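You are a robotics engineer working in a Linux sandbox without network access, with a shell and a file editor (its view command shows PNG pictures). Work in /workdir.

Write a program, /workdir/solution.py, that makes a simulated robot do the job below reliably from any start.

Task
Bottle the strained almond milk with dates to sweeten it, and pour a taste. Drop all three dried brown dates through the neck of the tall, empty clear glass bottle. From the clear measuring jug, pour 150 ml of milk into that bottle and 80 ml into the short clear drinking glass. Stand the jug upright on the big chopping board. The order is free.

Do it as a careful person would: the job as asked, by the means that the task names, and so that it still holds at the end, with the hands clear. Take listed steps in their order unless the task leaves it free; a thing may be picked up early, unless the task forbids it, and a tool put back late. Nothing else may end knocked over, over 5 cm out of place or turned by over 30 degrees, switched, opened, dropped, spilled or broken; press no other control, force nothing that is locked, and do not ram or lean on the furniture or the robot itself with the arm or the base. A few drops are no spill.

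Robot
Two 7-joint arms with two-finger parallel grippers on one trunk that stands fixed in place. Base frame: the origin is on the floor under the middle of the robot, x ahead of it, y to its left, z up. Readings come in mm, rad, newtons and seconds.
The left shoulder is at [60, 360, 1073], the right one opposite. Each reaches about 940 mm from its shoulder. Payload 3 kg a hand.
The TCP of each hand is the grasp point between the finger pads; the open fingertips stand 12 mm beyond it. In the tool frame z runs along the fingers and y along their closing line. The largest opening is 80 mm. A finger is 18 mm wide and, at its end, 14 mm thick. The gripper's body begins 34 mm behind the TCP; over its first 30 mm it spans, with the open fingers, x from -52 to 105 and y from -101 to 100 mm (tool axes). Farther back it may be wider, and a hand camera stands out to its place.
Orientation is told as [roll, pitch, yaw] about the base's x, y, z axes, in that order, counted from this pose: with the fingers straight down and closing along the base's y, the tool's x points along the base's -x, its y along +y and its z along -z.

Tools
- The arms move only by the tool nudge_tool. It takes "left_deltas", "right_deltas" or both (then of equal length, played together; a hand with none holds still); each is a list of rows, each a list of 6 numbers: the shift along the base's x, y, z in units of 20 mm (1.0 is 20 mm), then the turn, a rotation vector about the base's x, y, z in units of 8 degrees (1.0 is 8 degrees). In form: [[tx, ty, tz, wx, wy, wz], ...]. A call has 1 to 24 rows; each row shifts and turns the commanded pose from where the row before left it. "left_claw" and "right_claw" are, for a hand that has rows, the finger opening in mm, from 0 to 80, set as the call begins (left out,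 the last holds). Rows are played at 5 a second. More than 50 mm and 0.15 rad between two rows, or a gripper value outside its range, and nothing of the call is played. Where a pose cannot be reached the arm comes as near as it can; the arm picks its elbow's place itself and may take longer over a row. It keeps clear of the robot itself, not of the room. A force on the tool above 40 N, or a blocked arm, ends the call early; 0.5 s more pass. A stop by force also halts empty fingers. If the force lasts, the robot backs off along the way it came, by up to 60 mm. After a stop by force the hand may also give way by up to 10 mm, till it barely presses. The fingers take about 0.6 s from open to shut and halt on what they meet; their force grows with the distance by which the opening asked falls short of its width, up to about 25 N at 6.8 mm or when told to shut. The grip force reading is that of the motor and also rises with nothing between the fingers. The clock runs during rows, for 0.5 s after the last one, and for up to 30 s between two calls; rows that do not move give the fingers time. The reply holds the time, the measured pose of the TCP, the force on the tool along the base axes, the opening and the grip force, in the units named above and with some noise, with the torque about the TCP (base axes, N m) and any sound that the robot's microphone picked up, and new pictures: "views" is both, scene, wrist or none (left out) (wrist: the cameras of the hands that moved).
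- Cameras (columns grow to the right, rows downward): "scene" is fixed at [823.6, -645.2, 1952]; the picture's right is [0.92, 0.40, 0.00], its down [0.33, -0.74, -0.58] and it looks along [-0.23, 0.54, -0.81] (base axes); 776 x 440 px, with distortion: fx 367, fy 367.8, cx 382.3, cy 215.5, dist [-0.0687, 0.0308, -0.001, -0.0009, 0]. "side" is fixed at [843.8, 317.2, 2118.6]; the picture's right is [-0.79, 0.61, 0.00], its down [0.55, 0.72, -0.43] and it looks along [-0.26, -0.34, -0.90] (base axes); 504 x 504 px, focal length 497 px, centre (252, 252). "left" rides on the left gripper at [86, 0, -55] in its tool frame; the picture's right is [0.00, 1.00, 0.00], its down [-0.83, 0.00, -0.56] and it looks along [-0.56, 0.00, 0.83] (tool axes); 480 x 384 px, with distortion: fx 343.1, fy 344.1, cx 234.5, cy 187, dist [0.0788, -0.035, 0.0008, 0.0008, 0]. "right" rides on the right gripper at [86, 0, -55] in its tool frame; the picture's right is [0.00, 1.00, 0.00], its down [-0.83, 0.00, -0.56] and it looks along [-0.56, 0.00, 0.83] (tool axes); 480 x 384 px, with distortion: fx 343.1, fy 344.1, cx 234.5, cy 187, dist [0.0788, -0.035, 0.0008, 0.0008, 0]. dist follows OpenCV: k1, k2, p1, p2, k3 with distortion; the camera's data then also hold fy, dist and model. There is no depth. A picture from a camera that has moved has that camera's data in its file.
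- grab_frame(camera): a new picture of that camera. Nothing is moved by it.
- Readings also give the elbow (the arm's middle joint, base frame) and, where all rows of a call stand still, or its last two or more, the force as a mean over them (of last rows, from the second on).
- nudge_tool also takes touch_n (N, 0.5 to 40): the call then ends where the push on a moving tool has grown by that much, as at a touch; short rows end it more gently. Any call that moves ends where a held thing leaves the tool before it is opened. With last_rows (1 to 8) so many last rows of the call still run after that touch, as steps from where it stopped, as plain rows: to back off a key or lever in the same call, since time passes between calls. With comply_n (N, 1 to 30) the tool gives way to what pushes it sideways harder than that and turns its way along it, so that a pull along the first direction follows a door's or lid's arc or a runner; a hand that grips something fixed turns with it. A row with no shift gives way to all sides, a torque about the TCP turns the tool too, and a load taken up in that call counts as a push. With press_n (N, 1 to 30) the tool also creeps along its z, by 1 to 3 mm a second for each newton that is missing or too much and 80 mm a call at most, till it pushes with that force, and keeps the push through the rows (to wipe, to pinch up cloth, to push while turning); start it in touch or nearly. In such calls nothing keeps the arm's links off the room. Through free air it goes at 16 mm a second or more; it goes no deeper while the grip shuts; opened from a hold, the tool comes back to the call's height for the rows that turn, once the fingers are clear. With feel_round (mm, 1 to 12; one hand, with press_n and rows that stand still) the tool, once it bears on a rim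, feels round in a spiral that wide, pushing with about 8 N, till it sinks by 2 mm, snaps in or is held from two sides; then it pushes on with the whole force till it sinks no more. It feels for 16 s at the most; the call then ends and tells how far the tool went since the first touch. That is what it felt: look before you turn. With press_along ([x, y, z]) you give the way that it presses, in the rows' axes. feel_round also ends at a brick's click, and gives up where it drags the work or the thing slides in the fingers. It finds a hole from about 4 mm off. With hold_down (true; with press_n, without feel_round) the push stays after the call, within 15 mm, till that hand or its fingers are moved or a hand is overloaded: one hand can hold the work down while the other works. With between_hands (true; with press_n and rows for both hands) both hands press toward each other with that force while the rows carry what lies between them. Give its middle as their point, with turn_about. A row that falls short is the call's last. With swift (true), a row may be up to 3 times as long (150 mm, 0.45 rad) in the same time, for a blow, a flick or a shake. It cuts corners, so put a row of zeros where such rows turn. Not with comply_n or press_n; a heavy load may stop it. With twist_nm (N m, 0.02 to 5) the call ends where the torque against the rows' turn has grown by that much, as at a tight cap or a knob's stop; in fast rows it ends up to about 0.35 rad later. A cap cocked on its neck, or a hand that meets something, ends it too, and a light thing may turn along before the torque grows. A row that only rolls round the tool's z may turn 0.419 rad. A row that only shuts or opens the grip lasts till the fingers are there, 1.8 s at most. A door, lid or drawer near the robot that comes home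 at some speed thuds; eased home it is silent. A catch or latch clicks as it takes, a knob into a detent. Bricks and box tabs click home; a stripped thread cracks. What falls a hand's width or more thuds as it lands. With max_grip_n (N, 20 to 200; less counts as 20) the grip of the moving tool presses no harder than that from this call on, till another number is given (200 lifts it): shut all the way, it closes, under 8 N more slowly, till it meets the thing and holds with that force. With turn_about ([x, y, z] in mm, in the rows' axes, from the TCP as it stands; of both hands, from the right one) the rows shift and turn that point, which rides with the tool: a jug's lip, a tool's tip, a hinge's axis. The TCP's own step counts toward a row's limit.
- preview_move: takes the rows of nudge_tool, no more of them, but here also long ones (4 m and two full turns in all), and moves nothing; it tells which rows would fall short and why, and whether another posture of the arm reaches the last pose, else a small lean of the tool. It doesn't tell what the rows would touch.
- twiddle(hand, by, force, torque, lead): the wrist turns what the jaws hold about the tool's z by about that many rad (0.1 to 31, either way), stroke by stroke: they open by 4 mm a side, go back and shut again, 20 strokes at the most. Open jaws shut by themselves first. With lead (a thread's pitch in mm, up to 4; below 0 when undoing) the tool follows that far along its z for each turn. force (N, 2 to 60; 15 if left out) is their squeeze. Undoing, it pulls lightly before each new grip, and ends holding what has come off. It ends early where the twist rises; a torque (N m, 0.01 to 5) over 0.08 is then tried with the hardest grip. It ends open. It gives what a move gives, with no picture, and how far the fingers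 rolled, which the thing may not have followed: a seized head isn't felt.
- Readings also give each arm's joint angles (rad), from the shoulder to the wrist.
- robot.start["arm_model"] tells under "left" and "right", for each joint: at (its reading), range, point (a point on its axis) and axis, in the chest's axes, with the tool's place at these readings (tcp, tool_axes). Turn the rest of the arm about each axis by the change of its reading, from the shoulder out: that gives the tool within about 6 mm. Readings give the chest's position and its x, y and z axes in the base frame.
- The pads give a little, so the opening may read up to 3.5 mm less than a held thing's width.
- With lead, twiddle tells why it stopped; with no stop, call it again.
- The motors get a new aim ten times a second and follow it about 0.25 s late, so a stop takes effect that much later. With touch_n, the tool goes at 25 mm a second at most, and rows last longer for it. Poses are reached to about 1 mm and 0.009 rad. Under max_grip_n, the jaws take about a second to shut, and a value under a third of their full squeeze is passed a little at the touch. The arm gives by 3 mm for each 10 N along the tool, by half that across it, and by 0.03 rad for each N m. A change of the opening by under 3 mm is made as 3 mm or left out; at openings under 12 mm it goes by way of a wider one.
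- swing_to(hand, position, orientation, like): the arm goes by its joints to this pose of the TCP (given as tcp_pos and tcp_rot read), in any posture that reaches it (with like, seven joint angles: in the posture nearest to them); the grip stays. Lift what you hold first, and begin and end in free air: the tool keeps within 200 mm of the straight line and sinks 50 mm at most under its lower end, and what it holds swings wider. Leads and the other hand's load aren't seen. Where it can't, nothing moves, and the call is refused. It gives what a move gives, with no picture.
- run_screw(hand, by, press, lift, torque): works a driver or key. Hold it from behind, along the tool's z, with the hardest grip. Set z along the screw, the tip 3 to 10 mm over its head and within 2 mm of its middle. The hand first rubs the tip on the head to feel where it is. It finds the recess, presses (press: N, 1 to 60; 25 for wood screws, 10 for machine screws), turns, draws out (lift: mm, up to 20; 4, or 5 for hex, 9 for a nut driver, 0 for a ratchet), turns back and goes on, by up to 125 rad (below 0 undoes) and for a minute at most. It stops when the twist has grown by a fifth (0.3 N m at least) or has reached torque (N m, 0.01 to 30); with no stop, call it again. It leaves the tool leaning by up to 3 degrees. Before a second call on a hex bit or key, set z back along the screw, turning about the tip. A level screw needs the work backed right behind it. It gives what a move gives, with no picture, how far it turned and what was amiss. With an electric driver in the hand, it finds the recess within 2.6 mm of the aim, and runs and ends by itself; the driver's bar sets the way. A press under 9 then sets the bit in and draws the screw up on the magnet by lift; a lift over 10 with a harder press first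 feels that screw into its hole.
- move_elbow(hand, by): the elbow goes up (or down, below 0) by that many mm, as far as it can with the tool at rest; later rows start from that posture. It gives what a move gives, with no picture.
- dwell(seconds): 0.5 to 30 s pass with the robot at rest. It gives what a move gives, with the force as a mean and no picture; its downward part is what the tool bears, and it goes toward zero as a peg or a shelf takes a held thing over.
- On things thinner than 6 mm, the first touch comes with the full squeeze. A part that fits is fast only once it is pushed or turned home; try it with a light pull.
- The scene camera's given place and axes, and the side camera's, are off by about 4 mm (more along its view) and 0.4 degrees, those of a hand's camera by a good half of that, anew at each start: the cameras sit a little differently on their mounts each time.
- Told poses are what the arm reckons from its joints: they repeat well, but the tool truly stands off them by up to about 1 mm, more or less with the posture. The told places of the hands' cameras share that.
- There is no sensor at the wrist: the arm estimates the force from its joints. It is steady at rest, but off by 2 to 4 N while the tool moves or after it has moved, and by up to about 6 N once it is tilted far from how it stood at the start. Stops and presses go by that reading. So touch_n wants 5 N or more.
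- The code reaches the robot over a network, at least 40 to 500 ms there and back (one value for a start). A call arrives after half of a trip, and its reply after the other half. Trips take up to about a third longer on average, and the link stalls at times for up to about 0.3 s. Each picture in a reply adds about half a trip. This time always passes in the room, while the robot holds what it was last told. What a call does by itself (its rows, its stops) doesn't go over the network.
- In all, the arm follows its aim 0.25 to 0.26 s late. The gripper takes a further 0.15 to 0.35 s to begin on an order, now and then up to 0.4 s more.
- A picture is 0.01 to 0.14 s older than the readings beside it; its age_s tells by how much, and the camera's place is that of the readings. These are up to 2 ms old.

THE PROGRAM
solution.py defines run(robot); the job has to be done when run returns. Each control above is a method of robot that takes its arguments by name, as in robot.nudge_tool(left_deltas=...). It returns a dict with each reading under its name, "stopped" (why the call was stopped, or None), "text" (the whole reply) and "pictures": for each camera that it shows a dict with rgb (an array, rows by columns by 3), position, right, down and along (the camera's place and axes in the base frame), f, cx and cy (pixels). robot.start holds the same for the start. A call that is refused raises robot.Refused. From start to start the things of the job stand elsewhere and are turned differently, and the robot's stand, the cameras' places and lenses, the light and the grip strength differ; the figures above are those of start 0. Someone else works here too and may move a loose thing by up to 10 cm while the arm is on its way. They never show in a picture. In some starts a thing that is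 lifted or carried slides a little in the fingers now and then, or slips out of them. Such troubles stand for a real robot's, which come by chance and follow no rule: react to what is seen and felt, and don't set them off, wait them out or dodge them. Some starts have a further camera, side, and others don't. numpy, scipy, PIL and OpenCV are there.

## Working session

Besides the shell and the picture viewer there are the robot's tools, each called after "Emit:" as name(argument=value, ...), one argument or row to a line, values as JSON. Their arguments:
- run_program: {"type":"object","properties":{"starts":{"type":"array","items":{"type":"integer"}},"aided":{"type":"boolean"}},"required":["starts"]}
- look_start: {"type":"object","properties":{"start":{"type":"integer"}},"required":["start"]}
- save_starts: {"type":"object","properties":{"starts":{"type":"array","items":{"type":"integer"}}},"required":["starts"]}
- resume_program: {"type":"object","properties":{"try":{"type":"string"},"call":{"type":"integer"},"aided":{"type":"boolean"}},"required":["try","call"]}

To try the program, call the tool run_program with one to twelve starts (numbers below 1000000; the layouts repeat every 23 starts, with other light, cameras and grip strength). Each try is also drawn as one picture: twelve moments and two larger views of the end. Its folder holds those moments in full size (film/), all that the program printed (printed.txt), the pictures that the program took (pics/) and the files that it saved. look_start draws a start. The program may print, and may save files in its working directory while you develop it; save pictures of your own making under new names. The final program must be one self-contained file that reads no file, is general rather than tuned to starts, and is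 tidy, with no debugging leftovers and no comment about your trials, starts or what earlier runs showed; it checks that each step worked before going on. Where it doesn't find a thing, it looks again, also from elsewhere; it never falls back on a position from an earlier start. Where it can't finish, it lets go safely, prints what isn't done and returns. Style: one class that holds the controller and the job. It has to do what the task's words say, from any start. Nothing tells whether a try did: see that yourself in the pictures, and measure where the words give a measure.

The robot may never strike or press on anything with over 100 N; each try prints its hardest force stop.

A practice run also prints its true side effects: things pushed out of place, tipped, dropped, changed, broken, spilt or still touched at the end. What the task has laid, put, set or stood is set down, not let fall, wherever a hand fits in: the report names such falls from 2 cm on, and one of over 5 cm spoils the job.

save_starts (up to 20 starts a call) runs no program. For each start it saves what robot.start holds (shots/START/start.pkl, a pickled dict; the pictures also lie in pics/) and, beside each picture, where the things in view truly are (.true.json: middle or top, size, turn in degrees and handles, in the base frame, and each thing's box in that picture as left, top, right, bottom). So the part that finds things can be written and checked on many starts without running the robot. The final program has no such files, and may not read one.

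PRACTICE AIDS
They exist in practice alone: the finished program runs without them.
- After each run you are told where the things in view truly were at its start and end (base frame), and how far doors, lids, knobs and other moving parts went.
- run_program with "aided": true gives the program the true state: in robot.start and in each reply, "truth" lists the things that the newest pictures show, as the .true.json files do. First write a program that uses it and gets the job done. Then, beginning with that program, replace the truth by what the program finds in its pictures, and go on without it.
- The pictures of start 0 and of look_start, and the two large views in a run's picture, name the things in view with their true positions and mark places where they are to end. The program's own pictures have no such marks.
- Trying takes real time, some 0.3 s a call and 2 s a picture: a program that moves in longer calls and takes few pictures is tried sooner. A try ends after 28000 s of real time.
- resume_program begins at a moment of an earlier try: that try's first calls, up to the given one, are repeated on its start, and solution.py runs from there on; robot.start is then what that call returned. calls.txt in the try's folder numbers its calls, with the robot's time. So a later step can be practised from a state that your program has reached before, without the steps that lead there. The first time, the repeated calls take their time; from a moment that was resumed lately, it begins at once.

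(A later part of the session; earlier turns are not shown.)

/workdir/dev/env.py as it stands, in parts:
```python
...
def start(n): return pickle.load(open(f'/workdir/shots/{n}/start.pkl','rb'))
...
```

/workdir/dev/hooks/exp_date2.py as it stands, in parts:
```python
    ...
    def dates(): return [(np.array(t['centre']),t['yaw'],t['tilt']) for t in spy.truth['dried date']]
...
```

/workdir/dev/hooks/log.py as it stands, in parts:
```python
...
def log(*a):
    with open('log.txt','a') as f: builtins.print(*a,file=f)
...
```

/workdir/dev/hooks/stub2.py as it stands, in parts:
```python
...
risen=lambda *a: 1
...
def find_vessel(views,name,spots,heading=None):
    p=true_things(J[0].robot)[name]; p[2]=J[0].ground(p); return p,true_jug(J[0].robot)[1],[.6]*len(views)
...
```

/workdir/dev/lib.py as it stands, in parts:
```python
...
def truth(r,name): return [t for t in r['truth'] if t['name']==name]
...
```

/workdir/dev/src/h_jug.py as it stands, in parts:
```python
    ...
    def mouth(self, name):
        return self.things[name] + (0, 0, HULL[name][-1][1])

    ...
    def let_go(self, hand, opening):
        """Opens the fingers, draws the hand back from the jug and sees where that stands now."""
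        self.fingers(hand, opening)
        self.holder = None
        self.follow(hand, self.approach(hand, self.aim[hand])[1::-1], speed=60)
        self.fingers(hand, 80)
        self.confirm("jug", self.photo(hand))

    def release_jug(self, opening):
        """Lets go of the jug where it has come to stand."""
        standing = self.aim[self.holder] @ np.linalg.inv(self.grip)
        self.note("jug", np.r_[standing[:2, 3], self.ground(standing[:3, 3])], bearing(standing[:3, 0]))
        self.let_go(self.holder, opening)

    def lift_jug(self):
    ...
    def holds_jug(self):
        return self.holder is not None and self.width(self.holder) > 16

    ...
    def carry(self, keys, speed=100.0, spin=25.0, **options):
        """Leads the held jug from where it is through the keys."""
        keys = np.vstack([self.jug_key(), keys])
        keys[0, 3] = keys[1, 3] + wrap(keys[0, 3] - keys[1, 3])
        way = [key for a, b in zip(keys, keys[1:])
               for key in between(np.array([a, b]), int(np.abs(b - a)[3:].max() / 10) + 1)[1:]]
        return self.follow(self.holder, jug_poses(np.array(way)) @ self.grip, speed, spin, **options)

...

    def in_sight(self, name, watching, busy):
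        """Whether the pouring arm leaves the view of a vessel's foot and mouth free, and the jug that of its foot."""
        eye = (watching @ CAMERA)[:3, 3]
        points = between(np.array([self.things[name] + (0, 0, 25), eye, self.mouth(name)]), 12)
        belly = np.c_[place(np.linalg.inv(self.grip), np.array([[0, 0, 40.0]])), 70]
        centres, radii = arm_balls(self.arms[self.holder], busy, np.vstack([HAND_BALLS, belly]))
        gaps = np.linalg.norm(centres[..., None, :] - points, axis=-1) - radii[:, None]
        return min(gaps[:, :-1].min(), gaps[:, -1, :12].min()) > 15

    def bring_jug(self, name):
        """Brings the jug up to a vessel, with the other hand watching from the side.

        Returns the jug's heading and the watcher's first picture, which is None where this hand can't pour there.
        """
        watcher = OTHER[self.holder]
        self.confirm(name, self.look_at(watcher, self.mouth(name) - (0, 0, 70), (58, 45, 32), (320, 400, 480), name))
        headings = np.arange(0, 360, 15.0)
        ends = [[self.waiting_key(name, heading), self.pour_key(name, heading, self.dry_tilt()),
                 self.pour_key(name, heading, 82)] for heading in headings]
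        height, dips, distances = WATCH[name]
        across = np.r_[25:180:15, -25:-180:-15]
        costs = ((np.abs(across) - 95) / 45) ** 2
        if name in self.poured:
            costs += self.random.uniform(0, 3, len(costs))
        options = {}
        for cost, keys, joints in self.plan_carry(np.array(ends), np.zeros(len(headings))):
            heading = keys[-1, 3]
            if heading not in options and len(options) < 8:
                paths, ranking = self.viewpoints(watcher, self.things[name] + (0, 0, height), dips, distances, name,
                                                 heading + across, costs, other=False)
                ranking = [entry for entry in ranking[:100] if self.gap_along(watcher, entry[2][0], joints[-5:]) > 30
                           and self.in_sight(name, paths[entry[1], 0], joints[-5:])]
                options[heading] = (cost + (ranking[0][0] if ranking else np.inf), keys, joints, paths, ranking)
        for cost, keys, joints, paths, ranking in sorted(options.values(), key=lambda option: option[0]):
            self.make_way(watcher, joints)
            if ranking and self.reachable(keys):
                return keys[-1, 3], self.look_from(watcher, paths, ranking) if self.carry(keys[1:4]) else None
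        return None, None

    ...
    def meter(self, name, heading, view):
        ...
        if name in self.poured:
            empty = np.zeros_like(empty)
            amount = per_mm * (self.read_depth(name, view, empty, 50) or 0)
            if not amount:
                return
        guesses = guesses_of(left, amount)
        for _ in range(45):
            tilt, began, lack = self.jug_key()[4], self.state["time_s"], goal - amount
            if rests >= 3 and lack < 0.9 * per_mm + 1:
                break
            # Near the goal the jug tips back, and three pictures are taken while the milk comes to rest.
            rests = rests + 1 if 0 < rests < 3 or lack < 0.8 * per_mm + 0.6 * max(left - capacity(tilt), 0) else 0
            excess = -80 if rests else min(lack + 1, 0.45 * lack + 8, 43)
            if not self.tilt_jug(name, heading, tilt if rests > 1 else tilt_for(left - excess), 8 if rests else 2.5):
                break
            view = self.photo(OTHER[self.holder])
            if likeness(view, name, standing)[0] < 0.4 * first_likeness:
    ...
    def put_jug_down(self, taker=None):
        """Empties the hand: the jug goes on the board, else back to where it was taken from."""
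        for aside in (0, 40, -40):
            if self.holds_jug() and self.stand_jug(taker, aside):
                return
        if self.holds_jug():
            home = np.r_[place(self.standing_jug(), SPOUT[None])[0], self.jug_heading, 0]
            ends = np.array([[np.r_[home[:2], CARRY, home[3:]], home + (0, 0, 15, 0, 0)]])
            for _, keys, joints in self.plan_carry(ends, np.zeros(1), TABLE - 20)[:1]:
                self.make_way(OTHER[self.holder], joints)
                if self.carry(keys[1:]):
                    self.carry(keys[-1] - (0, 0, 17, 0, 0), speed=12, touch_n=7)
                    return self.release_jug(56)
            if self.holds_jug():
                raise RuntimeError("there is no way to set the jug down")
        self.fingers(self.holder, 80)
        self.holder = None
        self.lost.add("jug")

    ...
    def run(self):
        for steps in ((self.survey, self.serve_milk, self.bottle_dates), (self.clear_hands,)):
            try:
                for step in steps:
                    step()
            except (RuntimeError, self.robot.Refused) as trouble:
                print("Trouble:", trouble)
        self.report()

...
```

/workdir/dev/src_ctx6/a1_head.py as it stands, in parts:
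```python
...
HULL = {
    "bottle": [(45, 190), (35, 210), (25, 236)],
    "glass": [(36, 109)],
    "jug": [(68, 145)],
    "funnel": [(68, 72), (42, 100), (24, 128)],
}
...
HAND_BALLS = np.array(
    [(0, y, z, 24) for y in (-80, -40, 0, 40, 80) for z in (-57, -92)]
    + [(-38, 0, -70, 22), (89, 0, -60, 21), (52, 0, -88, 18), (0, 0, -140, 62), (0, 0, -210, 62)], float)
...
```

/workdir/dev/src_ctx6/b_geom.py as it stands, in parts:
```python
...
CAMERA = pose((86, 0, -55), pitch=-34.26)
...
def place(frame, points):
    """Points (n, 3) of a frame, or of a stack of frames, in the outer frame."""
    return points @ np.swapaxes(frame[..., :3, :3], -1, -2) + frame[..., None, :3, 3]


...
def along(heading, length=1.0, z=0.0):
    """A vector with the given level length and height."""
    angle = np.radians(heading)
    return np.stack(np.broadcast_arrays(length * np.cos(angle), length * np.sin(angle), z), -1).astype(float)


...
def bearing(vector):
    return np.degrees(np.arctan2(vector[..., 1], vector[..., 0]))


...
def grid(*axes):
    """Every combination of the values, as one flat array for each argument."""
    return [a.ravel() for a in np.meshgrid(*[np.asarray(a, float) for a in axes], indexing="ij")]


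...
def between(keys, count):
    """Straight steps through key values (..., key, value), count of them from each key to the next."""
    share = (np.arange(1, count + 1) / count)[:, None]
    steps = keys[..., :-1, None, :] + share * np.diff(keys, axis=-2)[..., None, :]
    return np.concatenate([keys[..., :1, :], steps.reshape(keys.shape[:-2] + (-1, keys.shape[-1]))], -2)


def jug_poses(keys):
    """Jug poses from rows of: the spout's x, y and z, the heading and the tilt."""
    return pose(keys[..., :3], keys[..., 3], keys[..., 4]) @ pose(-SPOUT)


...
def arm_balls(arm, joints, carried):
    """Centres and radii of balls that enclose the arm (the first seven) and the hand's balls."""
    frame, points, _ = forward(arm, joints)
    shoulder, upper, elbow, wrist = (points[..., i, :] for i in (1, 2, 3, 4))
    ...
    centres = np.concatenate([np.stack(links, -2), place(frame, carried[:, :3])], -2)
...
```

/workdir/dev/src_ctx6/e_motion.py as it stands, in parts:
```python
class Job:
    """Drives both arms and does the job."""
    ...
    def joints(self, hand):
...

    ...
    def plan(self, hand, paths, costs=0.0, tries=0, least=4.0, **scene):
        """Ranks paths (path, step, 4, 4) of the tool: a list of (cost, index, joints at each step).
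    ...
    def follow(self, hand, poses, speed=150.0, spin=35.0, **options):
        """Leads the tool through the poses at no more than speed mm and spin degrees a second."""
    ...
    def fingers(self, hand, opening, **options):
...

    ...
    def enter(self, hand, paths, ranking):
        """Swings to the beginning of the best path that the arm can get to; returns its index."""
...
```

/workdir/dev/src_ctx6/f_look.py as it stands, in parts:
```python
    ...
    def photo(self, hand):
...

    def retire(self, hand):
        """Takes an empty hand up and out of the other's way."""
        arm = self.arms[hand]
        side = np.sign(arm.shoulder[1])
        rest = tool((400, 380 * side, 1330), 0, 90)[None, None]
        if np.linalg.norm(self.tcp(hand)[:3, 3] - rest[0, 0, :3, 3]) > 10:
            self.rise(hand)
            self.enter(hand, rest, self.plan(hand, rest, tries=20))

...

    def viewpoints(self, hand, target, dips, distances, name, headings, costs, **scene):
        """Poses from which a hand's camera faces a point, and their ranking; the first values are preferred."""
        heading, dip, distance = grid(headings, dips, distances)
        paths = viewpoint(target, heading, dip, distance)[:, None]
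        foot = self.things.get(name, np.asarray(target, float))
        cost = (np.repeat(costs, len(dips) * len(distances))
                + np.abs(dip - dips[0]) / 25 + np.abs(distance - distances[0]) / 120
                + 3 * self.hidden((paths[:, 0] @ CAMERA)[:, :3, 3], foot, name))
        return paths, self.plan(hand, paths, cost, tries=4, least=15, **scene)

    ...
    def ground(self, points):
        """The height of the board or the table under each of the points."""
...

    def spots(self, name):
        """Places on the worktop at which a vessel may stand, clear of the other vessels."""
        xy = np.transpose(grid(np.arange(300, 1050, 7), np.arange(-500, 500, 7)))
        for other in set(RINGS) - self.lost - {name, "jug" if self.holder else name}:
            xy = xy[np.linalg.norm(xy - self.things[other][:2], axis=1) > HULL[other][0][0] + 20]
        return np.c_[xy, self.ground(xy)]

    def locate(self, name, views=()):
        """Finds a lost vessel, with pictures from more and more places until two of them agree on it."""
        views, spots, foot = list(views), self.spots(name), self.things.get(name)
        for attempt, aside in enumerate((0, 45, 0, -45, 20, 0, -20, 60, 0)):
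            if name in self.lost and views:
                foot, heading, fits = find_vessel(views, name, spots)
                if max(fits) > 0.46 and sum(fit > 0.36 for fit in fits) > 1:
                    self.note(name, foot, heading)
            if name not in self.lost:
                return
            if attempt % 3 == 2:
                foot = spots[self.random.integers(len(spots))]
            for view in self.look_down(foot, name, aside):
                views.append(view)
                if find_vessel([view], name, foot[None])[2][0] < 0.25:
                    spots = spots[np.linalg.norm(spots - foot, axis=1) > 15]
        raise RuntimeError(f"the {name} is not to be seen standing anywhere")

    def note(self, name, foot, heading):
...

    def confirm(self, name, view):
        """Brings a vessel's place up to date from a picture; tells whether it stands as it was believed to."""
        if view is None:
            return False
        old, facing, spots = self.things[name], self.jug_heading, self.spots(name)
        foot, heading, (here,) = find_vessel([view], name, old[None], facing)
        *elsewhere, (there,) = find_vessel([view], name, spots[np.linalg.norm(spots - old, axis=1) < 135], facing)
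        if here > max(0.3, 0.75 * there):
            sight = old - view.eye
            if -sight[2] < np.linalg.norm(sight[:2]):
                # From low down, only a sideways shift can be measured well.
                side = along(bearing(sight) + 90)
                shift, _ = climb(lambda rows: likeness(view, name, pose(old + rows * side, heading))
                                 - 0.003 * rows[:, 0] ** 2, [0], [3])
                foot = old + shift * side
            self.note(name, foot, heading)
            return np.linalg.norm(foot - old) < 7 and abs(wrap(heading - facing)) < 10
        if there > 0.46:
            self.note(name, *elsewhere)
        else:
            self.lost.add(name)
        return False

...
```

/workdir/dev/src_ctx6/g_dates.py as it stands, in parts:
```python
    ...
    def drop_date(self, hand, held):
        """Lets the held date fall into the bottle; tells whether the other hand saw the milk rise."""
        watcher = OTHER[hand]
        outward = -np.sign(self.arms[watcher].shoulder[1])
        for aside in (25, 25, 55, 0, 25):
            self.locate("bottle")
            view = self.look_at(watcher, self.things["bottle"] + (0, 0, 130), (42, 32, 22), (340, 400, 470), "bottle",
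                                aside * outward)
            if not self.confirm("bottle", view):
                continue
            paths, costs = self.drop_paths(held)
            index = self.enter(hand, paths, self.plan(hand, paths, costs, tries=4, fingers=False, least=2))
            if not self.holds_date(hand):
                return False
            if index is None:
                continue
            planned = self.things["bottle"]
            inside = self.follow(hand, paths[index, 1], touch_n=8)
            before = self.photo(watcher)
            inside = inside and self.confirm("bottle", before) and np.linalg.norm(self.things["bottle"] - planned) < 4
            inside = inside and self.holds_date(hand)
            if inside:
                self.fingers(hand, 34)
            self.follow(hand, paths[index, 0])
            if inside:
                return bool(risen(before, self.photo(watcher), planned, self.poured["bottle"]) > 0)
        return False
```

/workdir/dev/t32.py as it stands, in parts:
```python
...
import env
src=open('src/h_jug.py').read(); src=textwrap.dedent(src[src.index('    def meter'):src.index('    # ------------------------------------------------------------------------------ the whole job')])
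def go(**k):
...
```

```bash
cd /workdir; for s in 104 106 107 113 114; do echo == $s; grep -v -E " tilt |confirm .* True|TEXT|grip " runs/025_start$s/log.txt | cut -c1-130 | tr '\n' '|' | sed 's/  */ /g' | cut -c1-1500; echo; done; grep -h risen runs/02[45]*/log.txt | awk '{print $3}' | sort -n | tr '\n' ' '
```

```text
== 104
[8] survey [ 706. -117.5] 90 {'bottle': array([589.19, 27.19, 920. ]), 'jug': array([908.94, 207.62, 900. ]), 'glass': array([| fingers left 0 3.9 22.8|[14 t=25.2] grasp_jug ['left'] -> True 9.8s| [20] confirm jug False [826.34 214.39 900. ] shift [-2.06 -0.5 ] -60.0 |[20 t=38.4] turn_jug ['left'] -> None 52.6s| fingers left 0 21.9 23.0|[25 t=48.1] grasp_jug ['left'] -> True 18.4s|[27 t=52.2] lift_jug [] -> True 9.7s|[27 t=52.2] take_jug [] -> True 86.0s|[35 t=69.1] bring_jug ['bottle'] -> -135 59.7s| held refit (array([0.5, 1. , 2. ]), np.float64(1.151560092163086))|[71 t=104.2] pour ['bottle'] -> None 999.2s|[79 t=119.5] bring_jug ['glass'] -> -105 46.9s| held refit (array([ 0.5 , 0.75, -2. ]), np.float64(1.2926528717041017))|[111 t=156.7] pour ['glass'] -> None 471.8s| [118 t=174.9] STOP nudge_tool stopped in row 8 (left hand): the force on the tool changed by as much as was asked; the commande| not arrived left [ 0.5 0.52 -3.63] [ 0. 0.01 -0. ] [ 0.22 0.16 0.69 2.01 -0.41 0.88 1.17]|[122 t=182.7] stand_jug [] -> True 46.9s| fingers right 15 18.0 8.0|[130 t=200.1] pick_date [] -> right 24.7s| REFUSED swing_to it found no way there; nothing moved| REFUSED swing_to it found no way there; nothing moved| [139] risen 2.0|[139 t=215.7] drop_date ['right'] -> True 31.6s| fingers right 15 17.7 7.9|[147 t=233.1] pick_date [] -> right 28.7s| [156] risen 2.25|[156 t=247.0] drop_date ['right'] -> True 29.5s| fingers right 15 17.1 3.4|[164 t=264.2] pick_date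 [] -> right 26.4s| [174] ri

== 106
[8] survey [ 728. -114.5] 92 {'bottle': array([606.75, 25. , 920. ]), 'jug': array([806.94, 217.94, 900. ]), 'glass': array([| fingers left 0 3.0 25.5|[14 t=22.6] grasp_jug ['left'] -> True 12.3s|[21 t=39.3] turn_jug ['left'] -> None 57.6s| fingers left 0 21.9 24.9|[28 t=52.7] grasp_jug ['left'] -> True 14.7s|[30 t=56.5] lift_jug [] -> True 10.7s|[30 t=56.5] take_jug [] -> True 95.8s|[39 t=77.8] bring_jug ['bottle'] -> -135 88.6s| held refit (array([-0.75, 0.5 , 4.25]), np.float64(1.052064569091797))|[77 t=105.5] pour ['bottle'] -> None 902.7s|[85 t=119.3] bring_jug ['glass'] -> -90 37.4s|[111 t=143.2] pour ['glass'] -> None 379.4s|[122 t=167.2] stand_jug [] -> True 59.0s| fingers right 15 17.9 10.8|[130 t=183.2] pick_date [] -> right 27.3s| [139] risen 2.5|[139 t=197.7] drop_date ['right'] -> True 31.1s| fingers right 15 17.7 10.5|[147 t=213.4] pick_date [] -> right 27.5s| [156] risen 2.0|[156 t=227.4] drop_date ['right'] -> True 29.3s| fingers right 15 16.8 5.0|[164 t=243.2] pick_date [] -> right 28.2s| [173] risen 2.0|[173 t=255.7] drop_date ['right'] -> True 29.2s|END {'bottle': np.float64(152.19731710851454), 'glass': np.float64(80.17154084685382)} {'glass', 'bottle'} 3 True 175 261.2|

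== 107
[8] survey [751.5 -66. ] 90 {'bottle': array([637.56, 77.88, 920. ]), 'jug': array([858.06, 269.5 , 900. ]), 'glass': array([66| fingers left 0 3.6 40.8|[14 t=23.7] grasp_jug ['left'] -> True 13.0s|[21 t=40.0] turn_jug ['left'] -> None 71.6s| fingers left 0 21.8 41.0|[28 t=55.2] grasp_jug ['left'] -> True 20.0s|[30 t=59.2] lift_jug [] -> True 8.1s|[30 t=59.2] take_jug [] -> True 127.2s|[39 t=81.0] bring_jug ['bottle'] -> -135 69.1s| held refit (array([0.25, 2.25, 2.88]), np.float64(1.5167773536682128))|[77 t=114.0] pour ['bottle'] -> None 981.1s|[85 t=128.0] bring_jug ['glass'] -> -105 43.3s|[109 t=154.2] pour ['glass'] -> None 381.9s| [116 t=172.5] STOP nudge_tool stopped in row 8 (left hand): the force on the tool changed by as much as was asked; the commande| not arrived left [-0.09 0.97 -5.16] [-0. 0. 0.] [ 0.2 0.13 0.61 2.04 -0.43 0.82 1.1 ]|[120 t=179.8] stand_jug [] -> True 48.7s| fingers right 15 17.0 11.8|[128 t=196.9] pick_date [] -> right 25.4s| [138] risen 1.75|[138 t=212.3] drop_date ['right'] -> True 33.1s| fingers right 15 16.6 11.2|[145 t=226.8] pick_date [] -> right 27.3s| [155] risen 1.25|[155 t=241.6] drop_date ['right'] -> True 32.8s| fingers right 15 16.4 6.6|[162 t=255.6] pick_date [] -> right 22.8s| REFUSED swing_to it found no way there; nothing moved| REFUSED swing_to it found no way there; nothing moved| [172] risen 1.25|[172 t=270.2] drop_date ['right'] -> True 34.3s|END {'bottle': np.float64(155.48008520205147), 'glass': np.float64(77.6551499903187

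== 113
[8] survey [ 707.5 -114.5] 91 {'bottle': array([589.81, 26.56, 920. ]), 'jug': array([763.12, 219.31, 900. ]), 'glass': array([| fingers left 0 21.8 20.1|[13 t=23.6] grasp_jug ['left'] -> True 8.9s|[15 t=27.9] lift_jug [] -> True 7.8s|[15 t=27.9] take_jug [] -> True 21.0s|[24 t=50.0] bring_jug ['bottle'] -> -150 49.0s|[58 t=89.6] pour ['bottle'] -> None 1059.9s|[66 t=106.1] bring_jug ['glass'] -> -60 39.1s|[90 t=138.7] pour ['glass'] -> None 452.9s|[101 t=163.4] stand_jug [] -> True 48.9s| fingers right 15 17.9 9.4|[109 t=181.6] pick_date [] -> right 25.2s| [118] risen 2.75|[118 t=198.7] drop_date ['right'] -> True 35.1s| fingers right 15 17.6 8.6|[126 t=216.7] pick_date [] -> right 27.8s| [135] risen 3.0|[135 t=232.9] drop_date ['right'] -> True 36.5s| fingers right 15 17.1 4.9|[143 t=251.3] pick_date [] -> right 29.5s| REFUSED swing_to it found no way there; nothing moved| [152] risen 3.0|[152 t=267.5] drop_date ['right'] -> True 32.1s|END {'bottle': np.float64(146.35656443401254), 'glass': np.float64(82.74883598587363)} {'bottle', 'glass'} 3 True 154 273.3|

== 114
[8] survey [ 709. -114.5] 90 {'bottle': array([590.88, 29.19, 920. ]), 'jug': array([945.62, 249.44, 900. ]), 'glass': array([| fingers left 0 3.0 32.4|[15 t=23.3] grasp_jug ['left'] -> True 9.9s|[22 t=37.7] turn_jug ['left'] -> None 54.6s| fingers left 0 21.8 33.2|[27 t=46.1] grasp_jug ['left'] -> True 16.9s|[29 t=50.0] lift_jug [] -> True 8.6s|[29 t=50.0] take_jug [] -> True 85.1s|[38 t=68.2] bring_jug ['bottle'] -> -135 83.0s| held refit (array([0. , 3.5 , 2.12]), np.float64(1.0019295812606812))|[76 t=97.7] pour ['bottle'] -> None 936.5s|[84 t=111.5] bring_jug ['glass'] -> -150 41.3s|[114 t=143.5] pour ['glass'] -> None 449.4s| [123 t=165.9] STOP nudge_tool stopped in row 8 (left hand): the force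 on the tool changed by as much as was asked; the commande| not arrived left [-0.24 -0.14 -4.8 ] [ 0. -0. -0.01] [-1.36 -0.94 1.83 1.43 0.6 1.41 1.48]|[127 t=173.0] stand_jug [] -> True 64.5s| fingers right 15 17.4 12.2|[136 t=191.2] pick_date [] -> right 27.4s| [146] risen 3.0|[146 t=206.1] drop_date ['right'] -> True 31.3s| fingers right 15 17.0 12.3|[155 t=223.3] pick_date [] -> right 34.4s| [164] risen 3.0|[164 t=236.4] drop_date ['right'] -> True 29.8s| fingers right 15 16.6 8.5|[172 t=252.3] pick_date [] -> right 25.8s| [181] risen 3.0|[181 t=266.3] drop_date ['right'] -> True 37.3s|END {'bottle': np.float64(148.5085709510694), 'glass': np.float64(79.94700938538965)} {'bottle', 'glass'} 3 True 184 272.8|

-3.0 -2.5 -2.25 0.75 1.0 1.25 1.25 1.25 1.25 1.25 1.5 1.5 1.5 1.5 1.75 1.75 1.75 1.75 2.0 2.0 2.0 2.0 2.0 2.0 2.0 2.0 2.0 2.0 2.0 2.0 2.0 2.0 2.0 2.0 2.0 2.25 2.25 2.25 2.25 2.25 2.25 2.25 2.25 2.25 2.5 2.5 2.5 2.5 2.5 2.5 2.5 2.75 2.75 2.75 2.75 2.75 2.75 3.0 3.0 3.0 3.0 3.0 3.0 3.0 3.0 3.0 
```

```bash
cd /workdir; head -1 runs/024_start100/log.txt | cut -c200-420; grep -A12 -B6 "pick_date .*None" runs/024_start100/log.txt | cut -c1-150; sed -n 140,150p runs/024_start100/calls.txt | tr '\n' ';'; ls runs/024_start100/pics/*.png | sort -t/ -k4 -n | tail -12 | tr '\n' ' '
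```

```text
[695.9, -135.8, 928.0, 78.2, 0.2], [646.4, -264.9, 928.0, 92.4, 0.7], [869.2, -274.4, 928.0, 88.0, 3.1]]
[132 t=170.4] pick_date [] -> right 22.6s
   [134] confirm bottle True [524.76 -41.31 920.  ] shift [ 0.62 -0.31]  
   [139] confirm bottle True [524.45 -41.31 920.  ] shift [-0.31  0.  ]  
   TEXT ["right joints allow a turn about the tool's z of: [4.014, -1.571]", 'heard: thud']
   [142] risen 1.5
[142 t=184.1] drop_date ['right'] -> True 26.3s
[144 t=187.0] pick_date [] -> None 4.6s
   grip right [180.  90.   0.] [ 736. -259.  928.   94.] reach 684
   fingers right 15 17.2 6.3
[157 t=208.5] pick_date [] -> right 21.9s
   [159] confirm bottle True [524.45 -41.31 920.  ] shift [0. 0.]  
   [163] confirm bottle True [524.45 -41.   920.  ] shift [0.   0.31]  
   TEXT ["right joints allow a turn about the tool's z of: [1.047, -4.538]", 'heard: thud']
   [166] risen 2.0
[166 t=219.0] drop_date ['right'] -> True 23.3s
END {'bottle': np.float64(152.78511163720583), 'glass': np.float64(79.81540649696244)} {'bottle', 'glass'} 3 True 168 223.8
140 183.2 s nudge_tool;141 184.1 s nudge_tool;142 184.2 s grab_frame;143 187.0 s swing_to;144 187.1 s grab_frame;145 189.1 s swing_to;146 191.5 s nudge_tool;147 191.5 s grab_frame;148 193.5 s swing_to;149 195.3 s swing_to;150 195.4 s grab_frame;runs/024_start100/pics/153_right.png runs/024_start100/pics/159_left.png runs/024_start100/pics/165_left.png runs/024_start100/pics/169_left.png runs/024_start100/pics/171_right.png runs/024_start100/pics/174_right.png runs/024_start100/pics/178_right.png runs/024_start100/pics/180_right.png runs/024_start100/pics/182_right.png runs/024_start100/pics/188_left.png runs/024_start100/pics/192_left.png runs/024_start100/pics/196_left.png 
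```

```bash
cd /workdir/dev; python3 - <<'E'
def sub(p,old,new):
    s=open(p).read(); assert s.count(old)==1,(p,old,s.count(old)); open(p,'w').write(s.replace(old,new))
f='src/f_look.py'; g='src/g_dates.py'; h='src/h_jug.py'
sub(f,'''    def spots(self, name):
        """Places on the worktop at which a vessel may stand, clear of the other vessels."""
        xy = np.transpose(grid(np.arange(300, 1050, 7), np.arange(-500, 500, 7)))
''','''    def spots(self, name, reach):
        """Places at which a vessel may stand: clear of the others, and within reach of where it was last."""
        xy = np.transpose(grid(np.arange(300, 1050, 7), np.arange(-500, 500, 7)))
        if name in self.things:
            xy = xy[np.linalg.norm(xy - self.things[name][:2], axis=1) < reach]
''')
sub(f,'list(views), self.spots(name), self.things.get(name)','list(views), self.spots(name, 270), self.things.get(name)')
sub(f,'''        old, facing, spots = self.things[name], self.jug_heading, self.spots(name)
''','''        old, facing = self.things[name], self.jug_heading
''')
sub(f,'find_vessel([view], name, spots[np.linalg.norm(spots - old, axis=1) < 135], facing)','find_vessel([view], name, self.spots(name, 135), facing)')
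sub(f,'"""Takes an empty hand up and out of the other\'s way."""','"""Takes a hand up and out of the other\'s way."""')
# in_sight moves to the looking part
s=open(h).read(); a=s.index('    def in_sight('); b=s.index('    def bring_jug(')
open(h,'w').write(s[:a]+s[b:])
sub(f,'''    def viewpoints(''','''    def in_sight(self, name, watching, hand, busy):
        """Whether a busy arm leaves the view of a vessel's foot and mouth free, and a jug in it that of the foot."""
        eye = (watching @ CAMERA)[:3, 3]
        points = between(np.array([self.things[name] + (0, 0, 25), eye, self.mouth(name)]), 12)
        belly = [np.c_[place(np.linalg.inv(self.grip), np.array([[0, 0, 40.0]])), 70]] if hand == self.holder else []
        centres, radii = arm_balls(self.arms[hand], busy, np.vstack([HAND_BALLS] + belly))
        gaps = np.linalg.norm(centres[..., None, :] - points, axis=-1) - radii[:, None]
        return min(gaps[:, :7 + len(HAND_BALLS)].min(), gaps[:, -1, :12].min()) > 15

    def viewpoints(''')
sub(h,'self.in_sight(name, paths[entry[1], 0], joints[-5:])','self.in_sight(name, paths[entry[1], 0], self.holder, joints[-5:])')
sub(g,'''            index = self.enter(hand, paths, self.plan(hand, paths, costs, tries=4, fingers=False, least=2))
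''','''            ranking = self.plan(hand, paths, costs, tries=4, fingers=False, least=2)
            ranking.sort(key=lambda entry: entry[0] - 4 * self.in_sight("bottle", self.aim[watcher], hand, entry[2]))
            index = self.enter(hand, paths, ranking)
''')
sub(g,'''                return bool(risen(before, self.photo(watcher), planned, self.poured["bottle"]) > 0)
''','''                return bool(risen(before, self.photo(watcher), planned, self.poured["bottle"]) > 0)
            self.retire(hand)
''')
sub(h,'''    def release_jug(self, opening):
        """Lets go of the jug where it has come to stand."""
        standing = self.aim[self.holder] @ np.linalg.inv(self.grip)
        self.note("jug", np.r_[standing[:2, 3], self.ground(standing[:3, 3])], bearing(standing[:3, 0]))
        self.let_go(self.holder, opening)
''','''    def note_jug_below(self):
        """Believes the jug to stand straight under the place at which it was held."""
        held = self.aim[self.holder] @ np.linalg.inv(self.grip)
        self.note("jug", np.r_[held[:2, 3], self.ground(held[:3, 3])], bearing(held[:3, 0]))

    def release_jug(self, opening):
        """Lets go of the jug where it has come to stand."""
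        self.note_jug_below()
        self.let_go(self.holder, opening)
''')
sub(h,'''        self.fingers(self.holder, 80)
        self.holder = None
''','''        self.note_jug_below()
        self.fingers(self.holder, 80)
        self.holder = None
''')
sub(h,'''        return self.follow(self.holder, jug_poses(np.array(way)) @ self.grip, speed, spin, **options)''',
'''        poses = jug_poses(np.array(way)) @ self.grip
        return self.holds_jug() and self.follow(self.holder, poses, speed, spin, **options)''')
sub(h,'''            if rests >= 3 and lack < 0.9 * per_mm + 1:''','''            if rests >= 3 and lack < 0.9 * per_mm + 1 or left < -15:''')
E
grep -n "spots(" src/*.py hooks/*.py | head; cat hooks/stub2.py | head -60; cat fake.py | head -120
```

```text
src/f_look.py:125:    def spots(self, name, reach):
src/f_look.py:136:        views, spots, foot = list(views), self.spots(name, 270), self.things.get(name)
src/f_look.py:164:        *elsewhere, (there,) = find_vessel([view], name, self.spots(name, 135), facing)
Job.view=lambda s,h,p: 1
def t_dates(s): return [np.r_[t['centre'][:2],928.,t['yaw']] for t in s.robot.truth['dried date'] if np.hypot(*(np.array(t['centre'][:2])-s.things['bottle'][:2]))>45]
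def _confirm(s,name,view):
    if view is None: return False
    new=true_things(s.robot)[name]; new[2]=s.ground(new); d=np.linalg.norm(new-s.things[name]); s.note(name,new,true_jug(s.robot)[1]); return d<=6
Job.confirm=_confirm
def date_near(s,hand,date):
    d=min(t_dates(s),key=lambda d:np.linalg.norm(d[:2]-date[:2])); d[3]=date[3]+wrap(2*(d[3]-date[3]))/2; return d
Job.date_near=date_near
Job.dates_in=lambda s,v: t_dates(s)
risen=lambda *a: 1
view_of=lambda *a: 1
def find_board(v):
    b=J[0].robot.truth['big chopping board'][0]; return pose(np.r_[b['centre'][:2],920],b['yaw']),1.1
def find_funnel(v): return np.r_[J[0].robot.truth['funnel'][0]['centre'][:2],900.]
def find_vessel(views,name,spots,heading=None):
    p=true_things(J[0].robot)[name]; p[2]=J[0].ground(p); return p,true_jug(J[0].robot)[1],[.6]*len(views)
def wooden(v,t):
    L=place(np.linalg.inv(J[0].board),map_points(BOARD)); free=np.ones(MAP_SHAPE,bool)
    for (x,y,r) in ((190,182,32),(145,119,46),(3,-175,45),(-63,-135,25),(-80,-215,45),(-150,-177,50)): free&=np.hypot(L[...,0]-x,L[...,1]-y)>r
    return free*1.
walls_of=lambda *a: 1
likeness=lambda *a: [.6]
def outflow(e,t):
    a=max(e,0); return a*(1-(1+.1*t*a**(1/3))**-3)
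find_held_jug=lambda v,j: (np.zeros(3),.4)
SIM=dict(jug=315.,bottle=0.,glass=0.,t=0)
def read_depth(s,name,view,e,most):
    dt=min(s.robot.t-SIM['t'],1.5); SIM['t']=s.robot.t; out=float(outflow(SIM['jug']-capacity(s.jug_key()[4]),dt)); SIM['jug']-=out; SIM[name]+=out
    d=SIM[name]/INSIDE[name][2]
    return max(d,5.5)+np.random.normal()*.4 if d>1.5 else 0.
Job.read_depth=read_depth
import sys,os,json,glob,pickle,time
import numpy as np
src=open('/workdir/solution.py').read(); exec(src)
class Fake:
    class Refused(Exception): pass
    def __init__(s,n,jitter=0):
        s.start=pickle.load(open(f'/workdir/shots/{n}/start.pkl','rb')); th={}
        for f in glob.glob(f'/workdir/shots/{n}/pics/*.true.json'):
            for t in json.load(open(f))['things']: th[(t['name'],tuple(t['centre']))]=t
        s.th=list(th.values()); s.t=0
        bx=[t for t in s.th if 'board' in t['name']][0]
        off={2:(0,-50),4:(0,-50),6:(50,0),8:(-50,-50),9:(0,50),10:(-50,-50),13:(-50,-50),15:(50,50),17:(0,-50),18:(0,-50),19:(-50,-50),20:(50,50),5:(0,50)}.get(n%23,(0,0))
        s.th.append(dict(name='funnel',centre=[555+off[0],368+off[1],962],yaw=90,tilt=0))
        if jitter:
            r=np.random.default_rng(jitter*100+n); R={'dried date':22,'glass bottle':48,'measuring jug':85,'drinking glass':40,'funnel':65}
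            for t in s.th:
                if t['name'] in R and t['name']!='funnel' and r.random()<0.4:
                    for k in range(50):
                        c=np.array(t['centre'])+along(r.uniform(0,360),r.uniform(40,100))
                        L=np.linalg.inv(pose(bx['centre'],bx['yaw']))@np.r_[c,1]; e=max(abs(L[0])-220,abs(L[1])-280)
                        ok=(e<-R[t['name']]) if t['name'] in('dried date','glass bottle') else e>R[t['name']]*.7 and c[0]>380
                        if ok and all(np.hypot(*(c-u['centre'])[:2])>R[t['name']]+R[u['name']] for u in s.th if u is not t and u['name'] in R):
                            t['centre']=list(c); t['yaw']+=r.uniform(-30,30); break
        s.arms={h:arm_of(s.start,h) for h in HANDS}; s.q={h:np.array(s.start[h+'_joint angles']) for h in HANDS}
        s.aim={h:forward(s.arms[h],s.q[h])[0] for h in HANDS}; s.w={h:80. for h in HANDS}; s.held={h:None for h in HANDS}; s.start['truth']=s.th; s.start.update(s.rep())
    def rep(s,**k):
        r=dict(stopped=None,text='',truth=s.th,time_s=round(s.t,1),pictures={c:{} for c in('left','right','scene')},**k)
        for h in HANDS:
            T=forward(s.arms[h],s.q[h])[0]; r[h+'_tcp_pos']=T[:3,3]; r[h+'_tcp_rot']=angles_of(T@DOWN); r[h+'_joint angles']=s.q[h]; r[h+'_width']=s.w[h]; r[h+'_finger_force']=5. if s.held[h] else 0.
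            if s.held[h]:
                t,G=s.held[h]; O=T@G; t['centre']=list(O[:3,3].round(1)); t['yaw']=float(bearing(O[:3,1])-90)
        return r
    def nudge_tool(s,**k):
        for h in HANDS:
            if h+'_deltas' not in k: continue
            if h+'_claw' in k:
                w=k[h+'_claw']; T=s.aim[h]
                if w>25 and s.held[h]:
                    t=s.held[h][0]; s.held[h]=None
                    if 'date' in t['name']: t['centre'][2]=938
                s.w[h]=w
                if w<20:
                    for t in s.th:
                        d=np.linalg.norm(T[:3,3]-t['centre'])
                        if 'date' in t['name'] and d<15: s.w[h]=17.5
                        elif 'jug' in t['name'] and d<105: s.w[h]=22 if (np.linalg.inv(pose(t['centre'],t['yaw']))@T)[0,3]>45 else 4.5
                        else: continue
                        s.held[h]=(t,np.linalg.inv(T)@pose(t['centre'],t['yaw']))
            s.t+=.6
            for row in k[h+'_deltas']:
                row=np.array(row,float); assert np.linalg.norm(row[:3])<=2.5 and np.linalg.norm(row[3:])*8<=8.59
                s.t+=.2
                if not row.any(): continue
                T=shifted(s.aim[h],row[:3]*20); T[:3,:3]=Rotation.from_rotvec(row[3:]*8,degrees=True).as_matrix()@T[:3,:3]; s.aim[h]=T
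                q,ok=inverse(s.arms[h],T[None],s.q[h][None],5); s.q[h]=q[0]
                if not ok[0]: s.aim[h]=forward(s.arms[h],q[0])[0]; break
        return s.rep()
    def swing_to(s,hand,position,orientation,like):
        r,p,y=np.degrees(orientation); T=pose(position,y,p,r)@DOWN; q,ok=inverse(s.arms[hand],T[None],np.array([like]),6); s.q[hand]=q[0]; s.aim[hand]=T; s.t+=2.5; return s.rep()
    def preview_move(s,**k): assert len(list(k.values())[0])<=24; return dict(text='every row is in reach',stopped=None)
    def grab_frame(s,camera): return s.rep()
    def dwell(s,seconds): s.t+=seconds; return s.rep()
if __name__=='__main__':
    jit=int(os.environ.get('JIT',0))
    for n in map(int,sys.argv[1:]):
        SIM.update(jug=315.,bottle=0.,glass=0.,t=0); d=f'/tmp/fake/{jit}_{n}'; os.makedirs(d,exist_ok=True); os.chdir(d); open('log.txt','w'); t=time.time(); f=Fake(n,jit)
        try: run(f)
        except Exception as e:
            import traceback; traceback.print_exc()
        L=open('log.txt').read().split('\n')
        o=[l.split('] ',1)[1].rsplit(' ',1)[0].replace("['",'').replace("']",'').replace(' -> ',':').replace(' []','').replace('_jug','')[:22] for l in L if l.startswith('[') and any(k in l for k in('turn_jug','bring','stand','take_jug','False','None')) and 'retire' not in l]
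        print(n,round(SIM['bottle']),round(SIM['glass']),'cpu %.0f sim %.0f'%(time.time()-t,f.t),'drops',sum('drop_date' in l and 'True' in l for l in L),'noroute',sum('no route' in l for l in L),'notarr',sum('not arr' in l for l in L),' | '.join(o),flush=True)
```

```bash
cd /workdir/dev; python3 - <<'E'
p='src/h_jug.py'; s=open(p).read()
old='except (RuntimeError, self.robot.Refused) as trouble:'; assert old in s
open(p,'w').write(s.replace(old,'except Exception as trouble:'))
E
cat hooks/trace.py | head -5; ls hooks; cat build.py; cat > hooks/misbelief.py <<'E'
# experiment: the program's own beliefs are shifted, to exercise its recovery code
import inspect as _ins
BUDGET=5400
def _rng(s):
    if not hasattr(s,'_r'):
        seed=int(abs(np.sum(s.robot.start['left_tcp_pos'])+np.sum(s.robot.start['right_tcp_pos']))*10)%100000
        s._r=np.random.default_rng(seed); b=s.robot.truth['glass bottle'][0]['centre']; j=s.robot.truth['measuring jug'][0]['centre']
        plain=b[1]<-200 or (abs(j[0]-771)<3 and abs(j[1]-290)<3)
        s._on={k:(not plain) and s._r.random()<p for k,p in dict(jug=.6,bottle=.5,glass=.5,dates=.6,bring_bottle=.25,bring_glass=.4,drop=.5).items()}; log('MISBELIEF',[k for k in s._on if s._on[k]])
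    return s._r
def _shift(s,name,key):
    r=_rng(s)
    if not s._on.pop(key,False): return
    for _ in range(200):
        p=s.things[name]+along(r.uniform(0,360),r.uniform(55,100))
        if all(np.hypot(*(p-q)[:2])>HULL[name][0][0]+HULL[n][0][0]+10 for n,q in s.things.items() if n!=name and not (n=='jug' and s.holder)) and s.ground(p)==s.things[name][2] and p[0]>380: break
    log('SHIFT',key,(p-s.things[name]).round()); s.things[name]=p
    if name=='jug': s.jug_heading+=r.uniform(-30,30)
_s2=Job.survey
def survey(s):
    _s2(s)
    for n in ('jug','bottle','glass'): _shift(s,n,n)
    if s._on.pop('dates'):
        for d in s.dates[:2]: v=along(s._r.uniform(0,360),s._r.uniform(30,100))[:2]; d[:2]+=v; d[3]+=s._r.uniform(-40,40); log('SHIFT date',v)
Job.survey=survey
_c2=Job.confirm
def confirm(s,name,view):
    r=_c2(s,name,view); who=_ins.currentframe().f_back.f_code.co_name
    if who=='bring_jug': _shift(s,name,'bring_'+name)
    if who=='drop_date' and r: _shift(s,name,'drop')
    return r
Job.confirm=confirm
E
python3 build.py log stub2 trace; bash fakeall.sh | grep -v "^Done" | cut -c1-120; python3 build.py log trace misbelief
```

```text
J=[None]
def wrapm(name):
    f=getattr(Job,name)
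    def g(s,*a,**k):
        t=_time.time(); r=f(s,*a,**k)
cal.py
calg.py
exp20.py
exp_date.py
exp_date2.py
exp_job.py
exp_slip.py
exp_slosh.py
log.py
m1.py
m2.py
m3.py
mix.py
stub.py
stub2.py
trace.py
v0.py
import sys,glob
src=sorted(glob.glob('/workdir/dev/src/*.py'))
out=''.join(open(f).read() for f in src)
for f in sys.argv[1:]: out+='\n\n'+open('/workdir/dev/hooks/'+f+'.py').read()
open('/workdir/solution.py','w').write(out)
0 148 79 cpu 5 sim 208 drops 3 noroute 0 notarr 0 take:True | bring bottle:-150 | pour bottle:None | bring glass:-45 | p
1 143 78 cpu 5 sim 199 drops 3 noroute 0 notarr 0 take:True | bring bottle:-135 | pour bottle:None | bring glass:-45 | p
2 148 79 cpu 4 sim 215 drops 3 noroute 0 notarr 0 take:True | bring bottle:-135 | pour bottle:None | bring glass:-150 | 
3 147 80 cpu 5 sim 208 drops 3 noroute 0 notarr 0 take:True | bring bottle:-150 | pour bottle:None | bring glass:-45 | p
4 144 78 cpu 4 sim 208 drops 3 noroute 0 notarr 0 take:True | bring bottle:-135 | pour bottle:None | bring glass:-150 | 
5 149 79 cpu 5 sim 238 drops 3 noroute 0 notarr 0 take:True | bring bottle:None | pour bottle:None | bring glass:-30 | p
6 149 78 cpu 4 sim 213 drops 3 noroute 0 notarr 0 take:True | bring bottle:-120 | pour bottle:None | bring glass:-165 | 
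7 144 79 cpu 4 sim 201 drops 3 noroute 0 notarr 0 take:True | bring bottle:-135 | pour bottle:None | bring glass:-45 | p
8 147 78 cpu 5 sim 207 drops 3 noroute 0 notarr 0 take:True | bring bottle:-150 | pour bottle:None | bring glass:-45 | p
9 148 79 cpu 5 sim 207 drops 3 noroute 0 notarr 0 take:True | bring bottle:-135 | pour bottle:None | bring glass:-45 | p
10 149 78 cpu 5 sim 204 drops 3 noroute 0 notarr 0 take:True | bring bottle:-150 | pour bottle:None | bring glass:-60 | 
11 143 79 cpu 5 sim 197 drops 3 noroute 0 notarr 0 take:True | bring bottle:-135 | pour bottle:None | bring glass:-45 | 
12 145 78 cpu 5 sim 223 drops 3 noroute 0 notarr 0 turn left:None | take:True | bring bottle:-135 | pour bottle:None | b
13 144 78 cpu 5 sim 202 drops 3 noroute 0 notarr 0 take:True | bring bottle:-150 | pour bottle:None | bring glass:-60 | 
14 143 78 cpu 5 sim 231 drops 3 noroute 0 notarr 0 turn left:None | take:True | bring bottle:-150 | pour bottle:None | b
15 142 78 cpu 5 sim 229 drops 3 noroute 0 notarr 1 turn left:None | take:True | bring bottle:-105 | pour bottle:None | b
16 142 79 cpu 5 sim 203 drops 3 noroute 0 notarr 0 take:True | bring bottle:-135 | pour bottle:None | bring glass:-60 | 
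17 142 77 cpu 5 sim 220 drops 3 noroute 0 notarr 0 turn left:None | take:True | bring bottle:-135 | pour bottle:None | b
18 148 80 cpu 5 sim 216 drops 3 noroute 0 notarr 0 take:True | bring bottle:-135 | pour bottle:None | bring glass:15 | p
19 146 79 cpu 5 sim 202 drops 3 noroute 0 notarr 0 take:True | bring bottle:-150 | pour bottle:None | bring glass:-45 | 
20 146 78 cpu 5 sim 190 drops 3 noroute 0 notarr 0 take:True | bring bottle:-105 | pour bottle:None | bring glass:-45 | 
21 148 79 cpu 5 sim 210 drops 3 noroute 0 notarr 0 take:True | bring bottle:-150 | pour bottle:None | bring glass:-60 | 
22 147 78 cpu 5 sim 241 drops 3 noroute 0 notarr 0 turn left:None | take:True | bring bottle:-150 | pour bottle:None | b
```

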